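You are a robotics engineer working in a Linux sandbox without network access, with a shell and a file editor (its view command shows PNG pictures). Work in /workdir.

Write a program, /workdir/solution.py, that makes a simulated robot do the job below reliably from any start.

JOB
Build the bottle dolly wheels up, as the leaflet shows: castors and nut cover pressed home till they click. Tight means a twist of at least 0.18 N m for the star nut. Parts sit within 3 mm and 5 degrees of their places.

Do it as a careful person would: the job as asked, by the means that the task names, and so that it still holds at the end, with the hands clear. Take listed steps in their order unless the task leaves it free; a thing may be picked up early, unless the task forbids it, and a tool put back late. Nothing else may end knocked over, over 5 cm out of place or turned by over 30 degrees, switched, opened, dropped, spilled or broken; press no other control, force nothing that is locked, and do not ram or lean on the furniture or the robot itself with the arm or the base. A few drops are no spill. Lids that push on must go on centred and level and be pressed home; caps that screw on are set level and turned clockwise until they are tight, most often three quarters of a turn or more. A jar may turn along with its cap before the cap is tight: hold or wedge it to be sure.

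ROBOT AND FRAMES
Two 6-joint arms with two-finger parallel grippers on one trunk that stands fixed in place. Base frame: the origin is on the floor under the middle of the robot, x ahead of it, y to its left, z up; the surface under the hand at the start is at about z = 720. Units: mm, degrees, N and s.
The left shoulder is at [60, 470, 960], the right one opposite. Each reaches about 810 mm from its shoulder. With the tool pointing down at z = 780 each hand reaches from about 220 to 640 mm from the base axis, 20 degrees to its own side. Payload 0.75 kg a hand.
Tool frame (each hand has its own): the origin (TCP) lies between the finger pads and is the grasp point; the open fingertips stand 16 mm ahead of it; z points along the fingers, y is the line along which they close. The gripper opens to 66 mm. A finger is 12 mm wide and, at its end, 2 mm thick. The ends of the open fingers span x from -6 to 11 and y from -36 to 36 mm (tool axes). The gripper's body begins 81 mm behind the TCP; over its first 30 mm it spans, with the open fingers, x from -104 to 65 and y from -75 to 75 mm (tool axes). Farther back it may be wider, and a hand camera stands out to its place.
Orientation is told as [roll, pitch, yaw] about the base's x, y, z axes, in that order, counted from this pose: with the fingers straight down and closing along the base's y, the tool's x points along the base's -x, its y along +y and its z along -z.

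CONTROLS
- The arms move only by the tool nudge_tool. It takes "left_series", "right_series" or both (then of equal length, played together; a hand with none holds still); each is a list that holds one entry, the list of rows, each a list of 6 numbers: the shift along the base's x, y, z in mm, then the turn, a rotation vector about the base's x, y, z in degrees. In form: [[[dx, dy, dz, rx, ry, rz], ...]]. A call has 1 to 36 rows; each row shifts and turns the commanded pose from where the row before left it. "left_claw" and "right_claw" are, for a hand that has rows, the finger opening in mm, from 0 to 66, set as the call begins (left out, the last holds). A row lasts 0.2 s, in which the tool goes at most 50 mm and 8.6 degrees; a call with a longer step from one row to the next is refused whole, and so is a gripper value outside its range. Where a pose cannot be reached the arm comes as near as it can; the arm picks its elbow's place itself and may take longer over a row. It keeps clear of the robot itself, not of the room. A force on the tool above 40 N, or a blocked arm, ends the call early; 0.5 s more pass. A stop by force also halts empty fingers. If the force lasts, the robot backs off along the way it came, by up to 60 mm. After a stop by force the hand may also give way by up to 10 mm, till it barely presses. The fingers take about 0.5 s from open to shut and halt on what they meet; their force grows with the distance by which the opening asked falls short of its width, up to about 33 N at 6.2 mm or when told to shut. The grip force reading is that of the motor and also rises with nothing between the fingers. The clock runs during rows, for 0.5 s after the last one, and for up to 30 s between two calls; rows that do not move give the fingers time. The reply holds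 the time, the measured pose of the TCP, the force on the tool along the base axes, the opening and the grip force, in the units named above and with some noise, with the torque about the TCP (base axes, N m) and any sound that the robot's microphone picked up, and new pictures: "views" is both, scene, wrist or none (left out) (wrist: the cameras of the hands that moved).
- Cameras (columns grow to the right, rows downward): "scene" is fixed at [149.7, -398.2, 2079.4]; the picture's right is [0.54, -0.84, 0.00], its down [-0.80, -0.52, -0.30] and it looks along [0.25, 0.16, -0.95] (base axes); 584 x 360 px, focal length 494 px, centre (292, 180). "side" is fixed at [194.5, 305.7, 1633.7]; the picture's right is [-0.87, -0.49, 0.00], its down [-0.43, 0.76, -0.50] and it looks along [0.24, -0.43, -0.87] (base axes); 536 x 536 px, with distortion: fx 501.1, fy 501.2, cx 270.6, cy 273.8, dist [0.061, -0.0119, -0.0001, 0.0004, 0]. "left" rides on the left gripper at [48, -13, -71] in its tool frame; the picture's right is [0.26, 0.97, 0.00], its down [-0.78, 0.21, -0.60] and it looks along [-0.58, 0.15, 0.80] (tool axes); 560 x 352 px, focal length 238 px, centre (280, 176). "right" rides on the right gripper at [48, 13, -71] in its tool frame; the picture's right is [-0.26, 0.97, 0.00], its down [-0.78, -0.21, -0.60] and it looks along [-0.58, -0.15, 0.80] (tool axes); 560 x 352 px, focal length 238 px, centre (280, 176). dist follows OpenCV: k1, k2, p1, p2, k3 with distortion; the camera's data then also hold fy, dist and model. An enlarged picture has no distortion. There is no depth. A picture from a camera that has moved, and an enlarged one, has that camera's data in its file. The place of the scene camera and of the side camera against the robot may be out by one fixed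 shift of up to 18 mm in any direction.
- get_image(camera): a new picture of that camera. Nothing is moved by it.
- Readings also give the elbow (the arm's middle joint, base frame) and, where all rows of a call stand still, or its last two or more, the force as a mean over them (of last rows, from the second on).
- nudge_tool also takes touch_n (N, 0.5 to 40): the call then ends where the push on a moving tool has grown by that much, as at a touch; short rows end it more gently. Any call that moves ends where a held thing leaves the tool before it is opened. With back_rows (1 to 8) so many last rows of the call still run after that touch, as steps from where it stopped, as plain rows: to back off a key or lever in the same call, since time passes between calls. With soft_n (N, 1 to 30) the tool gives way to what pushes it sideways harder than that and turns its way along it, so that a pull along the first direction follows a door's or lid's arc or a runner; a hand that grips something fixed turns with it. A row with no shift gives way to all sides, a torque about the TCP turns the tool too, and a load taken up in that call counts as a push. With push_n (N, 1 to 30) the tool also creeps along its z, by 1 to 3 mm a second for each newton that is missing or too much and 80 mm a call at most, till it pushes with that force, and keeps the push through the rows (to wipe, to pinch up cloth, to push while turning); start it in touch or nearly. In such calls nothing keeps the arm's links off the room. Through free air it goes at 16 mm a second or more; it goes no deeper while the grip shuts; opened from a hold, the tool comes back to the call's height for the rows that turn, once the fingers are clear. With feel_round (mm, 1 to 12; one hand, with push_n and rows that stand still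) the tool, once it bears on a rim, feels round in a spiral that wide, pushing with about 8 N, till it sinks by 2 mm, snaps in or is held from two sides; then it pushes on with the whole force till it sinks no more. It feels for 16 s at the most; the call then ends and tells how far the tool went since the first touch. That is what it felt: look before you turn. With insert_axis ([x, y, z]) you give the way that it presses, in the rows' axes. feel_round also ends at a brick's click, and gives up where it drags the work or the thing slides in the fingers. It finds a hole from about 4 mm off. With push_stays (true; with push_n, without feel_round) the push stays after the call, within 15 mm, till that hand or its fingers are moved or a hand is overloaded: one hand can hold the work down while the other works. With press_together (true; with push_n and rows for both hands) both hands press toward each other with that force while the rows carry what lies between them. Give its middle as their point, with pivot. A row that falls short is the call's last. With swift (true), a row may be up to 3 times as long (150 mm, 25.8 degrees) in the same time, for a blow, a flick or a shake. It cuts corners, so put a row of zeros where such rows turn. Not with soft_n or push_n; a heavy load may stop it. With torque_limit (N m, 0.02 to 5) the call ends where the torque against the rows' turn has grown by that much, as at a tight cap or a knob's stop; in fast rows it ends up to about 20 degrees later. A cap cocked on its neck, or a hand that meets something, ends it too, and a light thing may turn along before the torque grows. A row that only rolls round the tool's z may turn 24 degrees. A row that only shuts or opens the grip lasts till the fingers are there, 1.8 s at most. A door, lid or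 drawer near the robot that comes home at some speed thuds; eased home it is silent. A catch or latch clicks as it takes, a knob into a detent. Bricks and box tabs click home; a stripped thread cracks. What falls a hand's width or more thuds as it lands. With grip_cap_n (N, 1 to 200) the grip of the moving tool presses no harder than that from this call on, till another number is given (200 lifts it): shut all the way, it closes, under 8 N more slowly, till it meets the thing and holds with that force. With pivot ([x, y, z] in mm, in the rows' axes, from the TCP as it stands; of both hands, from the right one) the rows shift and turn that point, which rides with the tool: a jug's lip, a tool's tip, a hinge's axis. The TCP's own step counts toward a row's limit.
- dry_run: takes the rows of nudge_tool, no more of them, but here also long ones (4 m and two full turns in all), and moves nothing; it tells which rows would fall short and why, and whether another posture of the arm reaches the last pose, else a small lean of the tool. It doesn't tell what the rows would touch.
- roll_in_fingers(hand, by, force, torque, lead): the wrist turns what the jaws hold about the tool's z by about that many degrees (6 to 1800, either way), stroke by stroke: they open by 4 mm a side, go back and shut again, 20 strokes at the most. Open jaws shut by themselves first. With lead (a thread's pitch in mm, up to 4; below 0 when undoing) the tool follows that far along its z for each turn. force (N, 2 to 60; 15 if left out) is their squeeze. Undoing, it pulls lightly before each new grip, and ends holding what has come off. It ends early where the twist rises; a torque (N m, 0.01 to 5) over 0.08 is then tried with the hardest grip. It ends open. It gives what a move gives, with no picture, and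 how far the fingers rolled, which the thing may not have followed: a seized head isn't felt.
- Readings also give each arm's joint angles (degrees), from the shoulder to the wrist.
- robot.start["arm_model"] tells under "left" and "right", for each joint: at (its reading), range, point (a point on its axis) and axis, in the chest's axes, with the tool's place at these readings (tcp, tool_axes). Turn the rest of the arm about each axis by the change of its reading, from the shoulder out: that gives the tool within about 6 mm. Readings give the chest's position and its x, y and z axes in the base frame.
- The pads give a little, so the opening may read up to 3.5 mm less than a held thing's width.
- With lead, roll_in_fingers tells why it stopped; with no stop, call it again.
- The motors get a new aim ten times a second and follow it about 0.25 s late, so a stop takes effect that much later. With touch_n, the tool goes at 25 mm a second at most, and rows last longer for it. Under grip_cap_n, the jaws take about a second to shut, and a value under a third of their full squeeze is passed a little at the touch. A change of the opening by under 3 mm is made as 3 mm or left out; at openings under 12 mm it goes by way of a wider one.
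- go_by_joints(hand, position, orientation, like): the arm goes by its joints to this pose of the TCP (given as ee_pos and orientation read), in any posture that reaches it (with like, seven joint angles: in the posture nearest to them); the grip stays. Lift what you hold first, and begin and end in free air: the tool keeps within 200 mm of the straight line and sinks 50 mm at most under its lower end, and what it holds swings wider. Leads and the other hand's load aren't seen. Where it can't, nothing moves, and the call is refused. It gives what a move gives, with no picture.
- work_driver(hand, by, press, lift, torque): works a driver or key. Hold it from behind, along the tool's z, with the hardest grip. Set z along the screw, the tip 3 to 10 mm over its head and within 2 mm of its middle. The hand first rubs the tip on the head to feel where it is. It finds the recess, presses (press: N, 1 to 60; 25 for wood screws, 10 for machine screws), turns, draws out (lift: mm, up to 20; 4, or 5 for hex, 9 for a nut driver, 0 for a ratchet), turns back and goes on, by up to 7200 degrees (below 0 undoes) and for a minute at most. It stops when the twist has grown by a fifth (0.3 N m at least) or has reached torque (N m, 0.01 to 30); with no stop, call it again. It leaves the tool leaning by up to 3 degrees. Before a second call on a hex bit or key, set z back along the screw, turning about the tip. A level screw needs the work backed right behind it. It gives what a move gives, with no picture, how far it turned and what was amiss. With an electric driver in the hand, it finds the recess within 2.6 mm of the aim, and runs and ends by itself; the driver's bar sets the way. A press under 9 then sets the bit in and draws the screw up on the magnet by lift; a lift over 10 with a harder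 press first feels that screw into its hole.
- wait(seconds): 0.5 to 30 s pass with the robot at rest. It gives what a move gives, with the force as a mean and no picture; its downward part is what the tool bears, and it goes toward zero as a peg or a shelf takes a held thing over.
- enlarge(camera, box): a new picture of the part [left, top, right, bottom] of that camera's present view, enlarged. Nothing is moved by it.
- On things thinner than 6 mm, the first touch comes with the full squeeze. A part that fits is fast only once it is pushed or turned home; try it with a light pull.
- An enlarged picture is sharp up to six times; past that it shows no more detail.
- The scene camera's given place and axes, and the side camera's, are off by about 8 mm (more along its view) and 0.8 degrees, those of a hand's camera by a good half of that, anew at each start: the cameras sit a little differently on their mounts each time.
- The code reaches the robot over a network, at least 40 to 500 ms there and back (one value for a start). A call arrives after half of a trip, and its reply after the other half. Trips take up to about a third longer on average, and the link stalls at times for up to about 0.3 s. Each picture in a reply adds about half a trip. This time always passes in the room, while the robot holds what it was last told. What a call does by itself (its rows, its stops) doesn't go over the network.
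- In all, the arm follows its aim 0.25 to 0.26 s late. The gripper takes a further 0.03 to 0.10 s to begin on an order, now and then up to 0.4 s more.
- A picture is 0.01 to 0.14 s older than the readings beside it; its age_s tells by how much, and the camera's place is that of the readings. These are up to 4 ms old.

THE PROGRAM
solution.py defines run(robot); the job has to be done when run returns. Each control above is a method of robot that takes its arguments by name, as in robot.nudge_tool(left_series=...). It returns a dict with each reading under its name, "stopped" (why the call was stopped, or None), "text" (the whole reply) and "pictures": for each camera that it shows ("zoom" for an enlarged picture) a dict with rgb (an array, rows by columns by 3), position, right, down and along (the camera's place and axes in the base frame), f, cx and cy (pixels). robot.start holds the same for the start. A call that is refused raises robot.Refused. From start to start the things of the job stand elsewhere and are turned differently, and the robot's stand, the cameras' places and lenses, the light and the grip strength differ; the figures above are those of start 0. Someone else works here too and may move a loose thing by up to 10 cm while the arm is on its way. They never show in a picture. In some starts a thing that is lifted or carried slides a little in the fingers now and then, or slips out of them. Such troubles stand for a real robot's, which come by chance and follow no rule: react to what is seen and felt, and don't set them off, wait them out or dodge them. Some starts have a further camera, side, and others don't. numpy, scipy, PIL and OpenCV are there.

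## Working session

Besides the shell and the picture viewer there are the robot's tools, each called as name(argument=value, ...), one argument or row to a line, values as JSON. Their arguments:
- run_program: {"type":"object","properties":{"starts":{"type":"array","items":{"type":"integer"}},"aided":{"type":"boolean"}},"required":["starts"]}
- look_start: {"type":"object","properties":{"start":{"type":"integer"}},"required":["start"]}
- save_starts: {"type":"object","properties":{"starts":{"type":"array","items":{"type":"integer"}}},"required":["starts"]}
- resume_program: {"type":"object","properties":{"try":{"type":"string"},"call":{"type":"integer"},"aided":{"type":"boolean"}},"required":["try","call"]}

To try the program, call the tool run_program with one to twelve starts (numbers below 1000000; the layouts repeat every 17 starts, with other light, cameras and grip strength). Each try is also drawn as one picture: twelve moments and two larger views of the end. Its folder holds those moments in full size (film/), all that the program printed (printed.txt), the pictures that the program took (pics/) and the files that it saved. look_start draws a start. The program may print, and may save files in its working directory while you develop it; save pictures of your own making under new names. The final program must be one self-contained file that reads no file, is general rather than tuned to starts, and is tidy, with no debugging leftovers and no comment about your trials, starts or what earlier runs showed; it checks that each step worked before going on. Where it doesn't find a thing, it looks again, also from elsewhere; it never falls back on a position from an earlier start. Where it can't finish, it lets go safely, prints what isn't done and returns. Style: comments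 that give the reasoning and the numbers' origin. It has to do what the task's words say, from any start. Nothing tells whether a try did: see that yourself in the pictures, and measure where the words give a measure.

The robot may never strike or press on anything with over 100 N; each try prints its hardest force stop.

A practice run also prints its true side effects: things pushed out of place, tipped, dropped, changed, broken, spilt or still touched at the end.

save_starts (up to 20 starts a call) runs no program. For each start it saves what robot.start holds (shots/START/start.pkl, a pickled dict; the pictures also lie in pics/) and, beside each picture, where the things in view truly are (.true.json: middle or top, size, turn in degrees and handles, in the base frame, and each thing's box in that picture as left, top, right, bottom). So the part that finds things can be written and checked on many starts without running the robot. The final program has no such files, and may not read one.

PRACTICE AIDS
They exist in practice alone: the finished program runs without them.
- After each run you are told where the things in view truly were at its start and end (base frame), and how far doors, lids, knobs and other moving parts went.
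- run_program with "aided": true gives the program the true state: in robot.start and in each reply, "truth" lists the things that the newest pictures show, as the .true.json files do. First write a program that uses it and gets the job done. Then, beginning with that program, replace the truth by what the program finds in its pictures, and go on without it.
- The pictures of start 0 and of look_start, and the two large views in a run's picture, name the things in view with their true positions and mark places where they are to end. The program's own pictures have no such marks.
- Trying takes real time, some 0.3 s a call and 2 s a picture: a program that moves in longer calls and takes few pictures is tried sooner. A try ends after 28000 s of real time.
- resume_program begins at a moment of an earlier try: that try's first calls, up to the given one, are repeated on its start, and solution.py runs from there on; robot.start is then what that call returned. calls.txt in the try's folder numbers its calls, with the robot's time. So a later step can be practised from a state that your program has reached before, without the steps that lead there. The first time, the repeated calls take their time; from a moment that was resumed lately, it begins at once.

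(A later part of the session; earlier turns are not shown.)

run_program(
  starts=[102,104,105,107,108,109,110,111,112,114,115,117],
)

```text
start 102: the program ran to its end; ended at 1317 s after 786 calls; force stops 0; side effects: none; picture: runs/051_start102/film.png
truly, at the start (base frame, mm): dolly hub middle [528.0, -112.0, 745.0], turned -108.0 degrees; dolly arm middle [408.0, 231.0, 736.0], turned -97.0 degrees; dolly arm middle [464.0, 225.0, 736.0], turned -97.0 degrees; dolly arm middle [520.0, 218.0, 736.0], turned -97.0 degrees; dolly arm middle [575.0, 212.0, 736.0], turned -97.0 degrees; dolly arm middle [631.0, 205.0, 736.0], turned -97.0 degrees; clamp plate middle [430.0, -355.0, 731.0], turned -90.0 degrees; star nut middle [395.0, -455.0, 734.0], turned -90.0 degrees; nut cover middle [465.0, -455.0, 729.0], turned -90.0 degrees; castor middle [543.0, -333.0, 755.0], turned 0.0 degrees; castor middle [530.0, -545.0, 734.0], turned -107.0 degrees; castor middle [543.0, -457.0, 755.0], turned 0.0 degrees; castor middle [693.0, -314.0, 734.0], turned -131.0 degrees; castor middle [640.0, -463.0, 755.0], turned 155.0 degrees; first castor wheel middle [550.0, -333.0, 778.0], turned to -0.0 degrees (shut 0.0, open 360.0); third castor wheel middle [550.0, -457.0, 778.0], turned to 0.0 degrees (shut 0.0, open 360.0)
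truly, at the end (base frame, mm): dolly hub middle [459.0, -75.0, 745.0], turned -149.0 degrees; dolly arm middle [504.0, -151.0, 733.0], turned -60.0 degrees; dolly arm middle [544.0, -54.0, 733.0], turned 14.0 degrees; dolly arm middle [465.0, 14.0, 733.0], turned 86.0 degrees; dolly arm middle [400.0, -141.0, 733.0], turned -131.0 degrees; dolly arm middle [376.0, -41.0, 733.0], turned 158.0 degrees; clamp plate middle [459.0, -75.0, 754.0], turned 26.0 degrees; star nut middle [459.0, -75.0, 772.0], turned 91.0 degrees; nut cover middle [459.0, -75.0, 782.0], turned -28.0 degrees; castor middle [366.0, -180.0, 759.0], turned -132.0 degrees; castor middle [328.0, -22.0, 759.0], turned 157.0 degrees; castor middle [595.0, -41.0, 759.0], turned 16.0 degrees; castor middle [468.0, 66.0, 759.0], turned 85.0 degrees; castor middle [530.0, -195.0, 759.0], turned -57.0 degrees
truly, parts that move: first castor wheel turns from 0 (shut) to 360 (open) degrees: -0 at the start, -0 to -0 on the way, -0 at the end; third castor wheel turns from 0 (shut) to 360 (open) degrees: 0 at the start, 0 to 0 on the way, -0 at the end; second castor wheel turns from 0 (shut) to 360 (open) degrees: 0 at the start, -4.7 to 0 on the way, -4.7 at the end; fourth castor wheel turns from 0 (shut) to 360 (open) degrees: -18.9 at the start, -19.2 to -3.4 on the way, -5.8 at the end; fifth castor wheel turns from 0 (shut) to 360 (open) degrees: -0.1 at the start, -0.2 to 0.2 on the way, 0.2 at the end
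The dolly is built.

start 104: the program ran to its end; ended at 1113 s after 734 calls; force stops 0; side effects: none; picture: runs/051_start104/film.png
truly, at the start (base frame, mm): dolly hub middle [412.0, -33.0, 745.0], turned 179.0 degrees; dolly arm middle [266.0, 270.0, 736.0], turned -89.0 degrees; dolly arm middle [322.0, 271.0, 736.0], turned -89.0 degrees; dolly arm middle [378.0, 272.0, 736.0], turned -89.0 degrees; dolly arm middle [434.0, 273.0, 736.0], turned -89.0 degrees; dolly arm middle [490.0, 275.0, 736.0], turned -89.0 degrees; clamp plate middle [280.0, -305.0, 731.0], turned -90.0 degrees; star nut middle [227.0, -404.0, 734.0], turned 84.0 degrees; nut cover middle [315.0, -405.0, 729.0], turned -90.0 degrees; castor middle [388.0, -214.0, 734.0], turned -117.0 degrees; castor middle [393.0, -345.0, 755.0], turned 0.0 degrees; castor middle [495.0, -225.0, 737.0], turned -102.0 degrees; castor middle [463.0, -314.0, 755.0], turned 0.0 degrees; castor middle [463.0, -376.0, 755.0], turned 0.0 degrees; fourth castor wheel middle [470.0, -314.0, 778.0], turned to -0.0 degrees (shut 0.0, open 360.0); second castor wheel middle [400.0, -345.0, 778.0], turned to -0.0 degrees (shut 0.0, open 360.0)
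truly, at the end (base frame, mm): dolly hub middle [362.0, -3.0, 745.0], turned 28.0 degrees; dolly arm middle [275.0, -18.0, 733.0], turned -170.0 degrees; dolly arm middle [321.0, 75.0, 733.0], turned 117.0 degrees; dolly arm middle [424.0, 61.0, 733.0], turned 47.0 degrees; dolly arm middle [350.0, -91.0, 733.0], turned -98.0 degrees; dolly arm middle [443.0, -42.0, 733.0], turned -25.0 degrees; clamp plate middle [363.0, -3.0, 754.0], turned -48.0 degrees; star nut middle [362.0, -3.0, 772.0], turned -86.0 degrees; nut cover middle [362.0, -3.0, 782.0], turned 27.0 degrees; castor middle [298.0, 122.0, 759.0], turned 117.0 degrees; castor middle [343.0, -142.0, 759.0], turned -98.0 degrees; castor middle [459.0, 99.0, 759.0], turned 46.0 degrees; castor middle [490.0, -64.0, 759.0], turned -24.0 degrees; castor middle [224.0, -27.0, 759.0], turned -170.0 degrees; cabinet top panel middle [284.0, -865.0, 740.0], turned -94.0 degrees; loose right pink cabinet door middle [642.0, 677.0, 855.0], turned 132.0 degrees
truly, parts that move: fourth castor wheel turns from 0 (shut) to 360 (open) degrees: -0 at the start, -0 to 0.1 on the way, 0.1 at the end; second castor wheel turns from 0 (shut) to 360 (open) degrees: -0 at the start, -0 to -0 on the way, 0 at the end; third castor wheel turns from 0 (shut) to 360 (open) degrees: -2.9 at the start, -5.8 to -2.5 on the way, -5 at the end; first castor wheel turns from 0 (shut) to 360 (open) degrees: 0 at the start, 0 to 0 on the way, -0 at the end; fifth castor wheel turns from 0 (shut) to 360 (open) degrees: 0 at the start, 0 to 0.1 on the way, 0.1 at the end
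The dolly is built.

start 105: the program ran to its end; ended at 4953 s after 3446 calls; force stops 0; side effects: none; picture: runs/051_start105/film.png
truly, at the start (base frame, mm): dolly hub middle [405.0, -58.0, 745.0], turned 77.0 degrees; dolly arm middle [285.0, 234.0, 736.0], turned -86.0 degrees; dolly arm middle [341.0, 238.0, 736.0], turned -86.0 degrees; dolly arm middle [397.0, 242.0, 736.0], turned -86.0 degrees; dolly arm middle [452.0, 247.0, 736.0], turned -86.0 degrees; dolly arm middle [508.0, 251.0, 736.0], turned -86.0 degrees; clamp plate middle [309.0, -308.0, 731.0], turned -8.0 degrees; star nut middle [295.0, -405.0, 734.0], turned -90.0 degrees; nut cover middle [365.0, -405.0, 729.0], turned -90.0 degrees; castor middle [394.0, -324.0, 738.0], turned -34.0 degrees; castor middle [593.0, -304.0, 735.0], turned 114.0 degrees; castor middle [328.0, -495.0, 734.0], turned 141.0 degrees; castor middle [563.0, -226.0, 736.0], turned 137.0 degrees; castor middle [541.0, -418.0, 755.0], turned 154.0 degrees; first castor wheel middle [387.0, -347.0, 738.0], turned to 0.0 degrees (shut 0.0, open 360.0); castor tray middle [405.0, -345.0, 732.0], turned -90.0 degrees
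truly, at the end (base frame, mm): dolly hub middle [377.0, -40.0, 745.0], turned -162.0 degrees; dolly arm middle [466.0, -40.0, 733.0], turned 0.0 degrees; dolly arm middle [404.0, 44.0, 733.0], turned 72.0 degrees; dolly arm middle [305.0, 12.0, 733.0], turned 145.0 degrees; dolly arm middle [404.0, -125.0, 733.0], turned -72.0 degrees; dolly arm middle [304.0, -91.0, 733.0], turned -145.0 degrees; clamp plate middle [376.0, -40.0, 754.0], turned -67.0 degrees; star nut middle [377.0, -40.0, 772.0], turned -3.0 degrees; nut cover middle [377.0, -40.0, 782.0], turned 179.0 degrees; castor middle [420.0, -174.0, 759.0], turned -71.0 degrees; castor middle [421.0, 93.0, 759.0], turned 70.0 degrees; castor middle [518.0, -40.0, 759.0], turned -2.0 degrees; castor middle [284.0, 211.0, 740.0], turned -163.0 degrees; castor middle [262.0, -120.0, 759.0], turned -144.0 degrees; cabinet top panel middle [334.0, -865.0, 740.0], turned -94.0 degrees
truly, parts that move: first castor wheel turns from 0 (shut) to 360 (open) degrees: 0 at the start, -1.6 to 1.8 on the way, -1.6 at the end; third castor wheel turns from 0 (shut) to 360 (open) degrees: -4.2 at the start, -4.2 to -3.2 on the way, -3.2 at the end; fourth castor wheel turns from 0 (shut) to 360 (open) degrees: 3.1 at the start, -13 to 3.7 on the way, -11 at the end; second castor wheel turns from 0 (shut) to 360 (open) degrees: 23.4 at the start, 20.8 to 23.4 on the way, 20.8 at the end; fifth castor wheel turns from 0 (shut) to 360 (open) degrees: -0.4 at the start, -0.4 to -0.4 on the way, -0.4 at the end
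Cannot finish: no castor can be gripped as it lies
Not fitted: 1 x castor

start 107: the program ran to its end; ended at 1251 s after 756 calls; force stops 0; side effects: none; picture: runs/051_start107/film.png
truly, at the start (base frame, mm): dolly hub middle [462.0, -37.0, 745.0], turned 20.0 degrees; dolly arm middle [341.0, 169.0, 736.0], turned -73.0 degrees; dolly arm middle [394.0, 185.0, 736.0], turned -73.0 degrees; dolly arm middle [448.0, 201.0, 736.0], turned -73.0 degrees; dolly arm middle [502.0, 217.0, 736.0], turned -73.0 degrees; dolly arm middle [555.0, 233.0, 736.0], turned -73.0 degrees; clamp plate middle [324.0, -252.0, 731.0], turned -98.0 degrees; star nut middle [258.0, -338.0, 734.0], turned 78.0 degrees; nut cover middle [345.0, -356.0, 729.0], turned -98.0 degrees; castor middle [439.0, -246.0, 755.0], turned -8.0 degrees; castor middle [584.0, -279.0, 734.0], turned -85.0 degrees; castor middle [421.0, -369.0, 755.0], turned -8.0 degrees; castor middle [504.0, -286.0, 755.0], turned -8.0 degrees; castor middle [523.0, -350.0, 755.0], turned 145.0 degrees; third castor wheel middle [429.0, -370.0, 778.0], turned to 0.0 degrees (shut 0.0, open 360.0); first castor wheel middle [446.0, -247.0, 778.0], turned to -0.0 degrees (shut 0.0, open 360.0)
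truly, at the end (base frame, mm): dolly hub middle [427.0, -45.0, 745.0], turned -164.0 degrees; dolly arm middle [354.0, -94.0, 733.0], turned -146.0 degrees; dolly arm middle [357.0, 10.0, 733.0], turned 142.0 degrees; dolly arm middle [456.0, 40.0, 733.0], turned 72.0 degrees; dolly arm middle [452.0, -130.0, 733.0], turned -74.0 degrees; dolly arm middle [516.0, -47.0, 733.0], turned -1.0 degrees; clamp plate middle [427.0, -44.0, 754.0], turned 18.0 degrees; star nut middle [427.0, -45.0, 772.0], turned -69.0 degrees; nut cover middle [427.0, -45.0, 782.0], turned -29.0 degrees; castor middle [568.0, -47.0, 759.0], turned 0.0 degrees; castor middle [473.0, 89.0, 759.0], turned 70.0 degrees; castor middle [465.0, -180.0, 759.0], turned -75.0 degrees; castor middle [310.0, -123.0, 759.0], turned -147.0 degrees; castor middle [316.0, 43.0, 759.0], turned 141.0 degrees; cabinet top panel middle [334.0, -865.0, 740.0], turned -94.0 degrees
truly, parts that move: third castor wheel turns from 0 (shut) to 360 (open) degrees: 0 at the start, -0.1 to 0 on the way, -0.1 at the end; first castor wheel turns from 0 (shut) to 360 (open) degrees: -0 at the start, -0 to -0 on the way, 0 at the end; fourth castor wheel turns from 0 (shut) to 360 (open) degrees: 0 at the start, -0.6 to 0 on the way, -0.6 at the end; fifth castor wheel turns from 0 (shut) to 360 (open) degrees: 1.2 at the start, -1.9 to 1.2 on the way, 1.1 at the end; second castor wheel turns from 0 (shut) to 360 (open) degrees: 5.6 at the start, 5.3 to 5.6 on the way, 5.3 at the end
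The dolly is built.

start 108: the program ran to its end; ended at 1216 s after 714 calls; force stops 0; side effects: none; picture: runs/051_start108/film.png
truly, at the start (base frame, mm): dolly hub middle [393.0, -65.0, 745.0], turned 80.0 degrees; dolly arm middle [250.0, 179.0, 736.0], turned -76.0 degrees; dolly arm middle [304.0, 193.0, 736.0], turned -76.0 degrees; dolly arm middle [359.0, 206.0, 736.0], turned -76.0 degrees; dolly arm middle [413.0, 220.0, 736.0], turned -76.0 degrees; dolly arm middle [467.0, 234.0, 736.0], turned -76.0 degrees; clamp plate middle [277.0, -301.0, 731.0], turned -48.0 degrees; star nut middle [238.0, -412.0, 734.0], turned -90.0 degrees; nut cover middle [308.0, -412.0, 729.0], turned -90.0 degrees; castor middle [385.0, -290.0, 755.0], turned 0.0 degrees; castor middle [385.0, -352.0, 755.0], turned 0.0 degrees; castor middle [519.0, -270.0, 741.0], turned 50.0 degrees; castor middle [521.0, -376.0, 738.0], turned -36.0 degrees; castor middle [455.0, -383.0, 755.0], turned 0.0 degrees; first castor wheel middle [393.0, -290.0, 778.0], turned to 0.0 degrees (shut 0.0, open 360.0); second castor wheel middle [393.0, -352.0, 778.0], turned to -0.0 degrees (shut 0.0, open 360.0)
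truly, at the end (base frame, mm): dolly hub middle [385.0, -71.0, 745.0], turned -164.0 degrees; dolly arm middle [473.0, -75.0, 733.0], turned -3.0 degrees; dolly arm middle [415.0, 12.0, 733.0], turned 70.0 degrees; dolly arm middle [314.0, -18.0, 733.0], turned 143.0 degrees; dolly arm middle [408.0, -157.0, 733.0], turned -75.0 degrees; dolly arm middle [312.0, -122.0, 733.0], turned -145.0 degrees; clamp plate middle [384.0, -72.0, 754.0], turned -105.0 degrees; star nut middle [385.0, -71.0, 772.0], turned -11.0 degrees; nut cover middle [385.0, -71.0, 782.0], turned -118.0 degrees; castor middle [422.0, -207.0, 759.0], turned -75.0 degrees; castor middle [432.0, 61.0, 759.0], turned 69.0 degrees; castor middle [525.0, -78.0, 759.0], turned -4.0 degrees; castor middle [272.0, 13.0, 759.0], turned 144.0 degrees; castor middle [270.0, -152.0, 759.0], turned -142.0 degrees; cabinet top panel middle [284.0, -865.0, 740.0], turned -94.0 degrees; loose right pink cabinet door middle [642.0, 677.0, 855.0], turned 132.0 degrees
truly, parts that move: first castor wheel turns from 0 (shut) to 360 (open) degrees: 0 at the start, 0 to 0 on the way, -0 at the end; second castor wheel turns from 0 (shut) to 360 (open) degrees: -0 at the start, -0 to -0 on the way, -0 at the end; third castor wheel turns from 0 (shut) to 360 (open) degrees: -18.3 at the start, -18.3 to -4.9 on the way, -9.8 at the end; fifth castor wheel turns from 0 (shut) to 360 (open) degrees: -0 at the start, -0 to -0 on the way, -0 at the end; fourth castor wheel turns from 0 (shut) to 360 (open) degrees: -36.5 at the start, -39.4 to -35.8 on the way, -35.8 at the end
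The dolly is built.

start 109: the program ran to its end; ended at 1334 s after 805 calls; force stops 0; side effects: none; picture: runs/051_start109/film.png
truly, at the start (base frame, mm): dolly hub middle [511.0, -76.0, 745.0], turned -126.0 degrees; dolly arm middle [368.0, 194.0, 736.0], turned -80.0 degrees; dolly arm middle [423.0, 204.0, 736.0], turned -80.0 degrees; dolly arm middle [479.0, 213.0, 736.0], turned -80.0 degrees; dolly arm middle [534.0, 222.0, 736.0], turned -80.0 degrees; dolly arm middle [589.0, 231.0, 736.0], turned -80.0 degrees; clamp plate middle [367.0, -290.0, 731.0], turned -87.0 degrees; star nut middle [336.0, -392.0, 734.0], turned -87.0 degrees; nut cover middle [406.0, -389.0, 729.0], turned -87.0 degrees; castor middle [478.0, -263.0, 755.0], turned 3.0 degrees; castor middle [481.0, -325.0, 755.0], turned 3.0 degrees; castor middle [491.0, -511.0, 734.0], turned 79.0 degrees; castor middle [550.0, -291.0, 755.0], turned 3.0 degrees; castor middle [552.0, -353.0, 755.0], turned 3.0 degrees; second castor wheel middle [489.0, -325.0, 778.0], turned to -0.0 degrees (shut 0.0, open 360.0); first castor wheel middle [486.0, -263.0, 778.0], turned to 0.0 degrees (shut 0.0, open 360.0)
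truly, at the end (base frame, mm): dolly hub middle [429.0, -58.0, 745.0], turned 120.0 degrees; dolly arm middle [464.0, 23.0, 733.0], turned 67.0 degrees; dolly arm middle [363.0, 1.0, 733.0], turned 138.0 degrees; dolly arm middle [448.0, -145.0, 733.0], turned -78.0 degrees; dolly arm middle [518.0, -66.0, 733.0], turned -5.0 degrees; dolly arm middle [353.0, -103.0, 733.0], turned -150.0 degrees; clamp plate middle [430.0, -58.0, 754.0], turned -2.0 degrees; star nut middle [429.0, -58.0, 772.0], turned 83.0 degrees; nut cover middle [429.0, -58.0, 782.0], turned -2.0 degrees; castor middle [308.0, -129.0, 759.0], turned -152.0 degrees; castor middle [570.0, -70.0, 759.0], turned -5.0 degrees; castor middle [484.0, 71.0, 759.0], turned 65.0 degrees; castor middle [459.0, -196.0, 759.0], turned -77.0 degrees; castor middle [325.0, 35.0, 759.0], turned 136.0 degrees; cabinet top panel middle [384.0, -865.0, 740.0], turned -94.0 degrees
truly, parts that move: second castor wheel turns from 0 (shut) to 360 (open) degrees: -0 at the start, -0 to -0 on the way, 0 at the end; first castor wheel turns from 0 (shut) to 360 (open) degrees: 0 at the start, -0.5 to 0 on the way, -0.5 at the end; third castor wheel turns from 0 (shut) to 360 (open) degrees: 0 at the start, -0.5 to 0 on the way, -0.5 at the end; fourth castor wheel turns from 0 (shut) to 360 (open) degrees: 0 at the start, -0.6 to 0 on the way, -0.6 at the end; fifth castor wheel turns from 0 (shut) to 360 (open) degrees: -0 at the start, -0 to 0.1 on the way, 0.1 at the end
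The dolly is built.

start 110: the program ran to its end; ended at 1153 s after 682 calls; force stops 0; side effects: none; picture: runs/051_start110/film.png
truly, at the start (base frame, mm): dolly hub middle [383.0, -90.0, 745.0], turned 98.0 degrees; dolly arm middle [333.0, 319.0, 736.0], turned -108.0 degrees; dolly arm middle [386.0, 302.0, 736.0], turned -108.0 degrees; dolly arm middle [439.0, 285.0, 736.0], turned -108.0 degrees; dolly arm middle [493.0, 268.0, 736.0], turned -108.0 degrees; dolly arm middle [546.0, 251.0, 736.0], turned -108.0 degrees; clamp plate middle [332.0, -311.0, 731.0], turned -91.0 degrees; star nut middle [296.0, -411.0, 734.0], turned -91.0 degrees; nut cover middle [394.0, -424.0, 729.0], turned 103.0 degrees; castor middle [445.0, -290.0, 755.0], turned -1.0 degrees; castor middle [445.0, -352.0, 755.0], turned -1.0 degrees; castor middle [444.0, -414.0, 755.0], turned -1.0 degrees; castor middle [544.0, -273.0, 755.0], turned -176.0 degrees; castor middle [514.0, -384.0, 755.0], turned -1.0 degrees; third castor wheel middle [451.0, -414.0, 778.0], turned to 0.0 degrees (shut 0.0, open 360.0); second castor wheel middle [452.0, -352.0, 778.0], turned to 0.0 degrees (shut 0.0, open 360.0)
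truly, at the end (base frame, mm): dolly hub middle [372.0, -4.0, 745.0], turned 162.0 degrees; dolly arm middle [443.0, -57.0, 733.0], turned -36.0 degrees; dolly arm middle [344.0, -89.0, 733.0], turned -108.0 degrees; dolly arm middle [283.0, -4.0, 733.0], turned -180.0 degrees; dolly arm middle [344.0, 80.0, 733.0], turned 108.0 degrees; dolly arm middle [443.0, 47.0, 733.0], turned 36.0 degrees; clamp plate middle [372.0, -4.0, 754.0], turned 158.0 degrees; star nut middle [372.0, -4.0, 772.0], turned -78.0 degrees; nut cover middle [372.0, -4.0, 782.0], turned 43.0 degrees; castor middle [231.0, -5.0, 759.0], turned -179.0 degrees; castor middle [327.0, 129.0, 759.0], turned 108.0 degrees; castor middle [485.0, 78.0, 759.0], turned 36.0 degrees; castor middle [620.0, -338.0, 735.0], turned -123.0 degrees; castor middle [328.0, -138.0, 759.0], turned -107.0 degrees; cabinet top panel middle [334.0, -865.0, 740.0], turned -94.0 degrees
truly, parts that move: third castor wheel turns from 0 (shut) to 360 (open) degrees: 0 at the start, -0.8 to 0 on the way, -0.8 at the end; second castor wheel turns from 0 (shut) to 360 (open) degrees: 0 at the start, -0.2 to 0.1 on the way, -0.2 at the end; first castor wheel turns from 0 (shut) to 360 (open) degrees: 0 at the start, -0.1 to 0 on the way, -0.1 at the end; fourth castor wheel turns from 0 (shut) to 360 (open) degrees: 0.3 at the start, 0.3 to 32.5 on the way, 32.5 at the end; fifth castor wheel turns from 0 (shut) to 360 (open) degrees: 0 at the start, 0 to 0 on the way, 0 at the end
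Cannot finish: no castor can be gripped as it lies
Not fitted: 1 x castor

start 111: the program ran to its end; ended at 1243 s after 760 calls; force stops 0; side effects: none; picture: runs/051_start111/film.png
truly, at the start (base frame, mm): dolly hub middle [562.0, -89.0, 745.0], turned -49.0 degrees; dolly arm middle [428.0, 228.0, 736.0], turned -84.0 degrees; dolly arm middle [484.0, 234.0, 736.0], turned -84.0 degrees; dolly arm middle [540.0, 239.0, 736.0], turned -84.0 degrees; dolly arm middle [595.0, 245.0, 736.0], turned -84.0 degrees; dolly arm middle [651.0, 250.0, 736.0], turned -84.0 degrees; clamp plate middle [430.0, -319.0, 731.0], turned -95.0 degrees; star nut middle [383.0, -429.0, 734.0], turned -16.0 degrees; nut cover middle [457.0, -437.0, 729.0], turned 34.0 degrees; castor middle [544.0, -307.0, 755.0], turned -5.0 degrees; castor middle [539.0, -369.0, 755.0], turned -5.0 degrees; castor middle [534.0, -430.0, 755.0], turned -5.0 degrees; castor middle [660.0, -312.0, 747.0], turned 178.0 degrees; castor middle [606.0, -406.0, 755.0], turned -5.0 degrees; second castor wheel middle [546.0, -369.0, 778.0], turned to 0.0 degrees (shut 0.0, open 360.0); first castor wheel middle [552.0, -308.0, 778.0], turned to -0.0 degrees (shut 0.0, open 360.0)
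truly, at the end (base frame, mm): dolly hub middle [449.0, -59.0, 745.0], turned 137.0 degrees; dolly arm middle [389.0, -124.0, 733.0], turned -133.0 degrees; dolly arm middle [537.0, -42.0, 733.0], turned 12.0 degrees; dolly arm middle [493.0, -137.0, 733.0], turned -60.0 degrees; dolly arm middle [369.0, -21.0, 733.0], turned 154.0 degrees; dolly arm middle [461.0, 29.0, 733.0], turned 82.0 degrees; clamp plate middle [449.0, -59.0, 754.0], turned -84.0 degrees; star nut middle [449.0, -59.0, 772.0], turned 21.0 degrees; nut cover middle [449.0, -59.0, 782.0], turned 46.0 degrees; castor middle [519.0, -182.0, 759.0], turned -58.0 degrees; castor middle [322.0, 1.0, 759.0], turned 154.0 degrees; castor middle [587.0, -31.0, 759.0], turned 13.0 degrees; castor middle [468.0, 80.0, 759.0], turned 82.0 degrees; castor middle [354.0, -162.0, 759.0], turned -133.0 degrees; cabinet top panel middle [434.0, -865.0, 740.0], turned -94.0 degrees
truly, parts that move: second castor wheel turns from 0 (shut) to 360 (open) degrees: 0 at the start, 0 to 0 on the way, 0 at the end; first castor wheel turns from 0 (shut) to 360 (open) degrees: -0 at the start, -0 to 0.1 on the way, 0.1 at the end; third castor wheel turns from 0 (shut) to 360 (open) degrees: 0 at the start, 0 to 0 on the way, 0 at the end; fourth castor wheel turns from 0 (shut) to 360 (open) degrees: -7 at the start, -9.6 to -6.9 on the way, -9.6 at the end; fifth castor wheel turns from 0 (shut) to 360 (open) degrees: 0 at the start, 0 to 0 on the way, -0 at the end
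The dolly is built.

start 112: the program ran to its end; ended at 1641 s after 826 calls; force stops 0; side effects: none; picture: runs/051_start112/film.png
truly, at the start (base frame, mm): dolly hub middle [444.0, -104.0, 745.0], turned 32.0 degrees; dolly arm middle [381.0, 135.0, 736.0], turned -81.0 degrees; dolly arm middle [436.0, 143.0, 736.0], turned -81.0 degrees; dolly arm middle [492.0, 152.0, 736.0], turned -81.0 degrees; dolly arm middle [547.0, 160.0, 736.0], turned -81.0 degrees; dolly arm middle [602.0, 169.0, 736.0], turned -81.0 degrees; clamp plate middle [380.0, -405.0, 731.0], turned -90.0 degrees; star nut middle [345.0, -505.0, 734.0], turned -90.0 degrees; nut cover middle [413.0, -492.0, 729.0], turned 71.0 degrees; castor middle [493.0, -383.0, 755.0], turned 0.0 degrees; castor middle [424.0, -309.0, 734.0], turned -113.0 degrees; castor middle [489.0, -586.0, 734.0], turned 52.0 degrees; castor middle [654.0, -367.0, 734.0], turned 13.0 degrees; castor middle [563.0, -476.0, 755.0], turned 0.0 degrees; second castor wheel middle [401.0, -307.0, 734.0], turned to 0.0 degrees (shut 0.0, open 360.0); first castor wheel middle [500.0, -383.0, 778.0], turned to 0.0 degrees (shut 0.0, open 360.0)
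truly, at the end (base frame, mm): dolly hub middle [415.0, -130.0, 745.0], turned -140.0 degrees; dolly arm middle [408.0, -42.0, 733.0], turned 95.0 degrees; dolly arm middle [472.0, -198.0, 733.0], turned -50.0 degrees; dolly arm middle [497.0, -96.0, 733.0], turned 23.0 degrees; dolly arm middle [328.0, -110.0, 733.0], turned 167.0 degrees; dolly arm middle [368.0, -205.0, 733.0], turned -122.0 degrees; clamp plate middle [415.0, -130.0, 754.0], turned 92.0 degrees; star nut middle [415.0, -130.0, 772.0], turned -147.0 degrees; nut cover middle [415.0, -130.0, 782.0], turned 173.0 degrees; castor middle [505.0, -238.0, 759.0], turned -51.0 degrees; castor middle [340.0, -249.0, 759.0], turned -121.0 degrees; castor middle [277.0, -98.0, 759.0], turned 167.0 degrees; castor middle [404.0, 10.0, 759.0], turned 93.0 degrees; castor middle [544.0, -76.0, 759.0], turned 25.0 degrees
truly, parts that move: second castor wheel turns from 0 (shut) to 360 (open) degrees: 0 at the start, 0 to 0.1 on the way, 0.1 at the end; first castor wheel turns from 0 (shut) to 360 (open) degrees: 0 at the start, 0 to 0 on the way, -0 at the end; third castor wheel turns from 0 (shut) to 360 (open) degrees: 0 at the start, -0.5 to 0 on the way, -0.5 at the end; fifth castor wheel turns from 0 (shut) to 360 (open) degrees: -0.1 at the start, -0.1 to -0.1 on the way, -0.1 at the end; fourth castor wheel turns from 0 (shut) to 360 (open) degrees: -30 at the start, -30.7 to -30 on the way, -30.6 at the end
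The dolly is built.

start 114: the program ran to its end; ended at 1246 s after 798 calls; force stops 0; side effects: none; picture: runs/051_start114/film.png
truly, at the start (base frame, mm): dolly hub middle [290.0, -71.0, 745.0], turned -131.0 degrees; dolly arm middle [229.0, 232.0, 736.0], turned -106.0 degrees; dolly arm middle [282.0, 217.0, 736.0], turned -106.0 degrees; dolly arm middle [336.0, 201.0, 736.0], turned -106.0 degrees; dolly arm middle [390.0, 185.0, 736.0], turned -106.0 degrees; dolly arm middle [444.0, 170.0, 736.0], turned -106.0 degrees; clamp plate middle [234.0, -345.0, 731.0], turned -3.0 degrees; star nut middle [195.0, -455.0, 734.0], turned -90.0 degrees; nut cover middle [271.0, -430.0, 729.0], turned -60.0 degrees; castor middle [343.0, -333.0, 755.0], turned 0.0 degrees; castor middle [477.0, -456.0, 737.0], turned 157.0 degrees; castor middle [343.0, -457.0, 755.0], turned 0.0 degrees; castor middle [451.0, -307.0, 745.0], turned -50.0 degrees; castor middle [413.0, -426.0, 755.0], turned 0.0 degrees; first castor wheel middle [350.0, -333.0, 778.0], turned to -0.0 degrees (shut 0.0, open 360.0); third castor wheel middle [350.0, -457.0, 778.0], turned to -0.0 degrees (shut 0.0, open 360.0)
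truly, at the end (base frame, mm): dolly hub middle [368.0, -93.0, 745.0], turned 118.0 degrees; dolly arm middle [303.0, -32.0, 733.0], turned 137.0 degrees; dolly arm middle [290.0, -136.0, 733.0], turned -151.0 degrees; dolly arm middle [384.0, -180.0, 733.0], turned -79.0 degrees; dolly arm middle [406.0, -13.0, 733.0], turned 65.0 degrees; dolly arm middle [456.0, -105.0, 733.0], turned -7.0 degrees; clamp plate middle [367.0, -94.0, 754.0], turned 79.0 degrees; star nut middle [368.0, -93.0, 772.0], turned 149.0 degrees; nut cover middle [368.0, -93.0, 782.0], turned 50.0 degrees; castor middle [507.0, -111.0, 759.0], turned -6.0 degrees; castor middle [428.0, 34.0, 759.0], turned 64.0 degrees; castor middle [245.0, -161.0, 759.0], turned -152.0 degrees; castor middle [265.0, 3.0, 759.0], turned 136.0 degrees; castor middle [394.0, -231.0, 759.0], turned -77.0 degrees; loose right pink cabinet door middle [592.0, 627.0, 855.0], turned 132.0 degrees; castor tray middle [302.0, -398.0, 732.0], turned -90.0 degrees
truly, parts that move: first castor wheel turns from 0 (shut) to 360 (open) degrees: -0 at the start, -0 to -0 on the way, 0 at the end; third castor wheel turns from 0 (shut) to 360 (open) degrees: -0 at the start, -0.5 to -0 on the way, -0.5 at the end; fifth castor wheel turns from 0 (shut) to 360 (open) degrees: -0 at the start, -0.5 to -0 on the way, -0.5 at the end; fourth castor wheel turns from 0 (shut) to 360 (open) degrees: -5.3 at the start, -5.3 to -4.5 on the way, -4.9 at the end; second castor wheel turns from 0 (shut) to 360 (open) degrees: -12.6 at the start, -14.9 to -12.6 on the way, -14.9 at the end
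The dolly is built.

start 115: the program ran to its end; ended at 1457 s after 748 calls; force stops 0; side effects: none; picture: runs/051_start115/film.png
truly, at the start (base frame, mm): dolly hub middle [432.0, -49.0, 745.0], turned 16.0 degrees; dolly arm middle [334.0, 228.0, 736.0], turned -82.0 degrees; dolly arm middle [389.0, 236.0, 736.0], turned -82.0 degrees; dolly arm middle [445.0, 245.0, 736.0], turned -82.0 degrees; dolly arm middle [500.0, 253.0, 736.0], turned -82.0 degrees; dolly arm middle [555.0, 261.0, 736.0], turned -82.0 degrees; clamp plate middle [327.0, -296.0, 731.0], turned -96.0 degrees; star nut middle [281.0, -391.0, 734.0], turned -96.0 degrees; nut cover middle [376.0, -421.0, 729.0], turned -105.0 degrees; castor middle [441.0, -286.0, 755.0], turned -6.0 degrees; castor middle [541.0, -206.0, 734.0], turned -155.0 degrees; castor middle [428.0, -409.0, 755.0], turned -6.0 degrees; castor middle [579.0, -327.0, 734.0], turned 33.0 degrees; castor middle [625.0, -407.0, 735.0], turned 80.0 degrees; third castor wheel middle [435.0, -410.0, 778.0], turned to -0.0 degrees (shut 0.0, open 360.0); first castor wheel middle [448.0, -287.0, 778.0], turned to -0.0 degrees (shut 0.0, open 360.0)
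truly, at the end (base frame, mm): dolly hub middle [375.0, -43.0, 745.0], turned -111.0 degrees; dolly arm middle [289.0, -66.0, 733.0], turned -166.0 degrees; dolly arm middle [326.0, 31.0, 733.0], turned 123.0 degrees; dolly arm middle [430.0, 27.0, 733.0], turned 53.0 degrees; dolly arm middle [459.0, -73.0, 733.0], turned -19.0 degrees; dolly arm middle [370.0, -131.0, 733.0], turned -94.0 degrees; clamp plate middle [375.0, -43.0, 754.0], turned -10.0 degrees; star nut middle [375.0, -43.0, 772.0], turned 47.0 degrees; nut cover middle [375.0, -43.0, 782.0], turned -9.0 degrees; castor middle [508.0, -90.0, 759.0], turned -18.0 degrees; castor middle [239.0, -79.0, 759.0], turned -164.0 degrees; castor middle [367.0, -183.0, 759.0], turned -94.0 degrees; castor middle [461.0, 68.0, 759.0], turned 52.0 degrees; castor middle [298.0, 75.0, 759.0], turned 122.0 degrees; cabinet top panel middle [334.0, -865.0, 740.0], turned -94.0 degrees
truly, parts that move: third castor wheel turns from 0 (shut) to 360 (open) degrees: -0 at the start, -0 to 0.3 on the way, 0.2 at the end; first castor wheel turns from 0 (shut) to 360 (open) degrees: -0 at the start, -0 to 0.1 on the way, 0.1 at the end; second castor wheel turns from 0 (shut) to 360 (open) degrees: 0 at the start, -0.3 to 0 on the way, -0.3 at the end; fourth castor wheel turns from 0 (shut) to 360 (open) degrees: -6.7 at the start, -7.4 to -6.7 on the way, -7.4 at the end; fifth castor wheel turns from 0 (shut) to 360 (open) degrees: 41.4 at the start, 40.1 to 41.6 on the way, 40.1 at the end
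The dolly is built.

start 117: the program ran to its end; ended at 1394 s after 751 calls; force stops 0; side effects: none; picture: runs/051_start117/film.png
truly, at the start (base frame, mm): dolly hub middle [389.0, -139.0, 745.0], turned -81.0 degrees; dolly arm middle [339.0, 114.0, 736.0], turned -76.0 degrees; dolly arm middle [394.0, 128.0, 736.0], turned -76.0 degrees; dolly arm middle [448.0, 141.0, 736.0], turned -76.0 degrees; dolly arm middle [502.0, 154.0, 736.0], turned -76.0 degrees; dolly arm middle [557.0, 167.0, 736.0], turned -76.0 degrees; clamp plate middle [376.0, -374.0, 731.0], turned -98.0 degrees; star nut middle [328.0, -468.0, 734.0], turned -98.0 degrees; nut cover middle [396.0, -491.0, 729.0], turned -99.0 degrees; castor middle [490.0, -367.0, 755.0], turned -8.0 degrees; castor middle [482.0, -428.0, 755.0], turned -8.0 degrees; castor middle [474.0, -490.0, 755.0], turned -8.0 degrees; castor middle [556.0, -407.0, 755.0], turned -8.0 degrees; castor middle [599.0, -527.0, 742.0], turned -85.0 degrees; first castor wheel middle [498.0, -368.0, 778.0], turned to 0.0 degrees (shut 0.0, open 360.0); second castor wheel middle [489.0, -429.0, 778.0], turned to 0.0 degrees (shut 0.0, open 360.0)
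truly, at the end (base frame, mm): dolly hub middle [402.0, -141.0, 745.0], turned -137.0 degrees; dolly arm middle [360.0, -218.0, 733.0], turned -119.0 degrees; dolly arm middle [464.0, -205.0, 733.0], turned -46.0 degrees; dolly arm middle [483.0, -103.0, 733.0], turned 26.0 degrees; dolly arm middle [391.0, -53.0, 733.0], turned 98.0 degrees; dolly arm middle [316.0, -123.0, 733.0], turned 168.0 degrees; clamp plate middle [403.0, -141.0, 754.0], turned 16.0 degrees; star nut middle [402.0, -141.0, 772.0], turned 172.0 degrees; nut cover middle [402.0, -141.0, 782.0], turned -64.0 degrees; castor middle [500.0, -243.0, 759.0], turned -44.0 degrees; castor middle [265.0, -112.0, 759.0], turned 168.0 degrees; castor middle [530.0, -80.0, 759.0], turned 27.0 degrees; castor middle [335.0, -264.0, 759.0], turned -119.0 degrees; castor middle [385.0, -1.0, 759.0], turned 97.0 degrees; castor tray middle [434.0, -423.0, 732.0], turned -97.0 degrees
truly, parts that move: first castor wheel turns from 0 (shut) to 360 (open) degrees: 0 at the start, 0 to 0 on the way, 0 at the end; second castor wheel turns from 0 (shut) to 360 (open) degrees: 0 at the start, 0 to 0 on the way, -0 at the end; third castor wheel turns from 0 (shut) to 360 (open) degrees: -0 at the start, -0 to -0 on the way, 0 at the end; fourth castor wheel turns from 0 (shut) to 360 (open) degrees: 0 at the start, -0.3 to 0 on the way, -0.3 at the end; fifth castor wheel turns from 0 (shut) to 360 (open) degrees: 0.7 at the start, 0.7 to 1.4 on the way, 1.4 at the end
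The dolly is built.
```

```bash
cd /workdir; for s in 102 104 105 107 108 109 110 111 112 114 115 117; do echo "== $s: $(grep -c SETBACK runs/051_start$s/dev.log) setbacks, $(grep -c 'ENTER.*False' runs/051_start$s/dev.log) misses of $(grep -c ENTER runs/051_start$s/dev.log)"; grep SETBACK runs/051_start$s/dev.log | cut -c1-110 | head -14; done
```

```text
== 102: 3 setbacks, 2 misses of 15
[325 527] SETBACK the left hand finds no grip on the arm
[628 1019] SETBACK the castor was not where it had been
[730 1209] SETBACK the castor was not where it had been
== 104: 1 setbacks, 2 misses of 15
[233 329] SETBACK the left hand finds no grip on the arm
== 105: 30 setbacks, 149 misses of 161
[386 547] SETBACK the arm would not go onto its seat
[521 722] SETBACK the arm would not go onto its seat
[696 970] SETBACK the arm would not go onto its seat
[828 1139] SETBACK the arm would not go onto its seat
[1002 1384] SETBACK the arm would not go onto its seat
[1136 1558] SETBACK the arm would not go onto its seat
[1290 1769] SETBACK the arm would not go onto its seat
[1290 1769] SETBACK the dolly cannot be turned
[1572 2187] SETBACK the arm would not go onto its seat
[1746 2428] SETBACK the arm would not go onto its seat
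[2130 3020] SETBACK the castor would not go onto its seat
[2371 3392] SETBACK the castor would not go onto its seat
[2636 3796] SETBACK the castor would not go onto its seat
[2768 3967] SETBACK the castor would not go onto its seat
== 107: 5 setbacks, 3 misses of 16
[112 185] SETBACK lost track of the arm
[152 246] SETBACK lost track of the arm
[175 276] SETBACK lost track of the arm
[322 493] SETBACK the arm was not where it had been
[602 956] SETBACK the right hand finds no grip on the castor
== 108: 2 setbacks, 2 misses of 15
[248 404] SETBACK the left hand finds no grip on the arm
[654 1098] SETBACK the right hand finds no grip on the castor
== 109: 0 setbacks, 11 misses of 24
== 110: 11 setbacks, 7 misses of 19
[56 93] SETBACK lost track of the hub
[681 1138] SETBACK the right hand finds no grip on the castor
[681 1138] SETBACK no castor can be gripped as it lies
[681 1138] SETBACK no castor can be gripped as it lies
[681 1138] SETBACK no castor can be gripped as it lies
[681 1138] SETBACK no castor can be gripped as it lies
[681 1138] SETBACK no castor can be gripped as it lies
[681 1138] SETBACK no castor can be gripped as it lies
[681 1138] SETBACK no castor can be gripped as it lies
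[681 1138] SETBACK no castor can be gripped as it lies
[681 1138] SETBACK no castor can be gripped as it lies
== 111: 3 setbacks, 1 misses of 14
[221 346] SETBACK the left hand finds no grip on the arm
[274 422] SETBACK the left hand finds no grip on the arm
[687 1112] SETBACK the right hand finds no grip on the castor
== 112: 2 setbacks, 2 misses of 15
[259 504] SETBACK the left hand finds no grip on the arm
[327 631] SETBACK the left hand finds no grip on the arm
== 114: 4 setbacks, 4 misses of 17
[292 424] SETBACK the left hand finds no grip on the arm
[597 894] SETBACK the right hand finds no grip on the castor
[618 926] SETBACK lost track of the castor
[663 1000] SETBACK lost track of the castor
== 115: 1 setbacks, 7 misses of 20
[58 116] SETBACK the fingers did not get hold of the hub
== 117: 1 setbacks, 1 misses of 14
[319 591] SETBACK the left hand finds no grip on the arm
```

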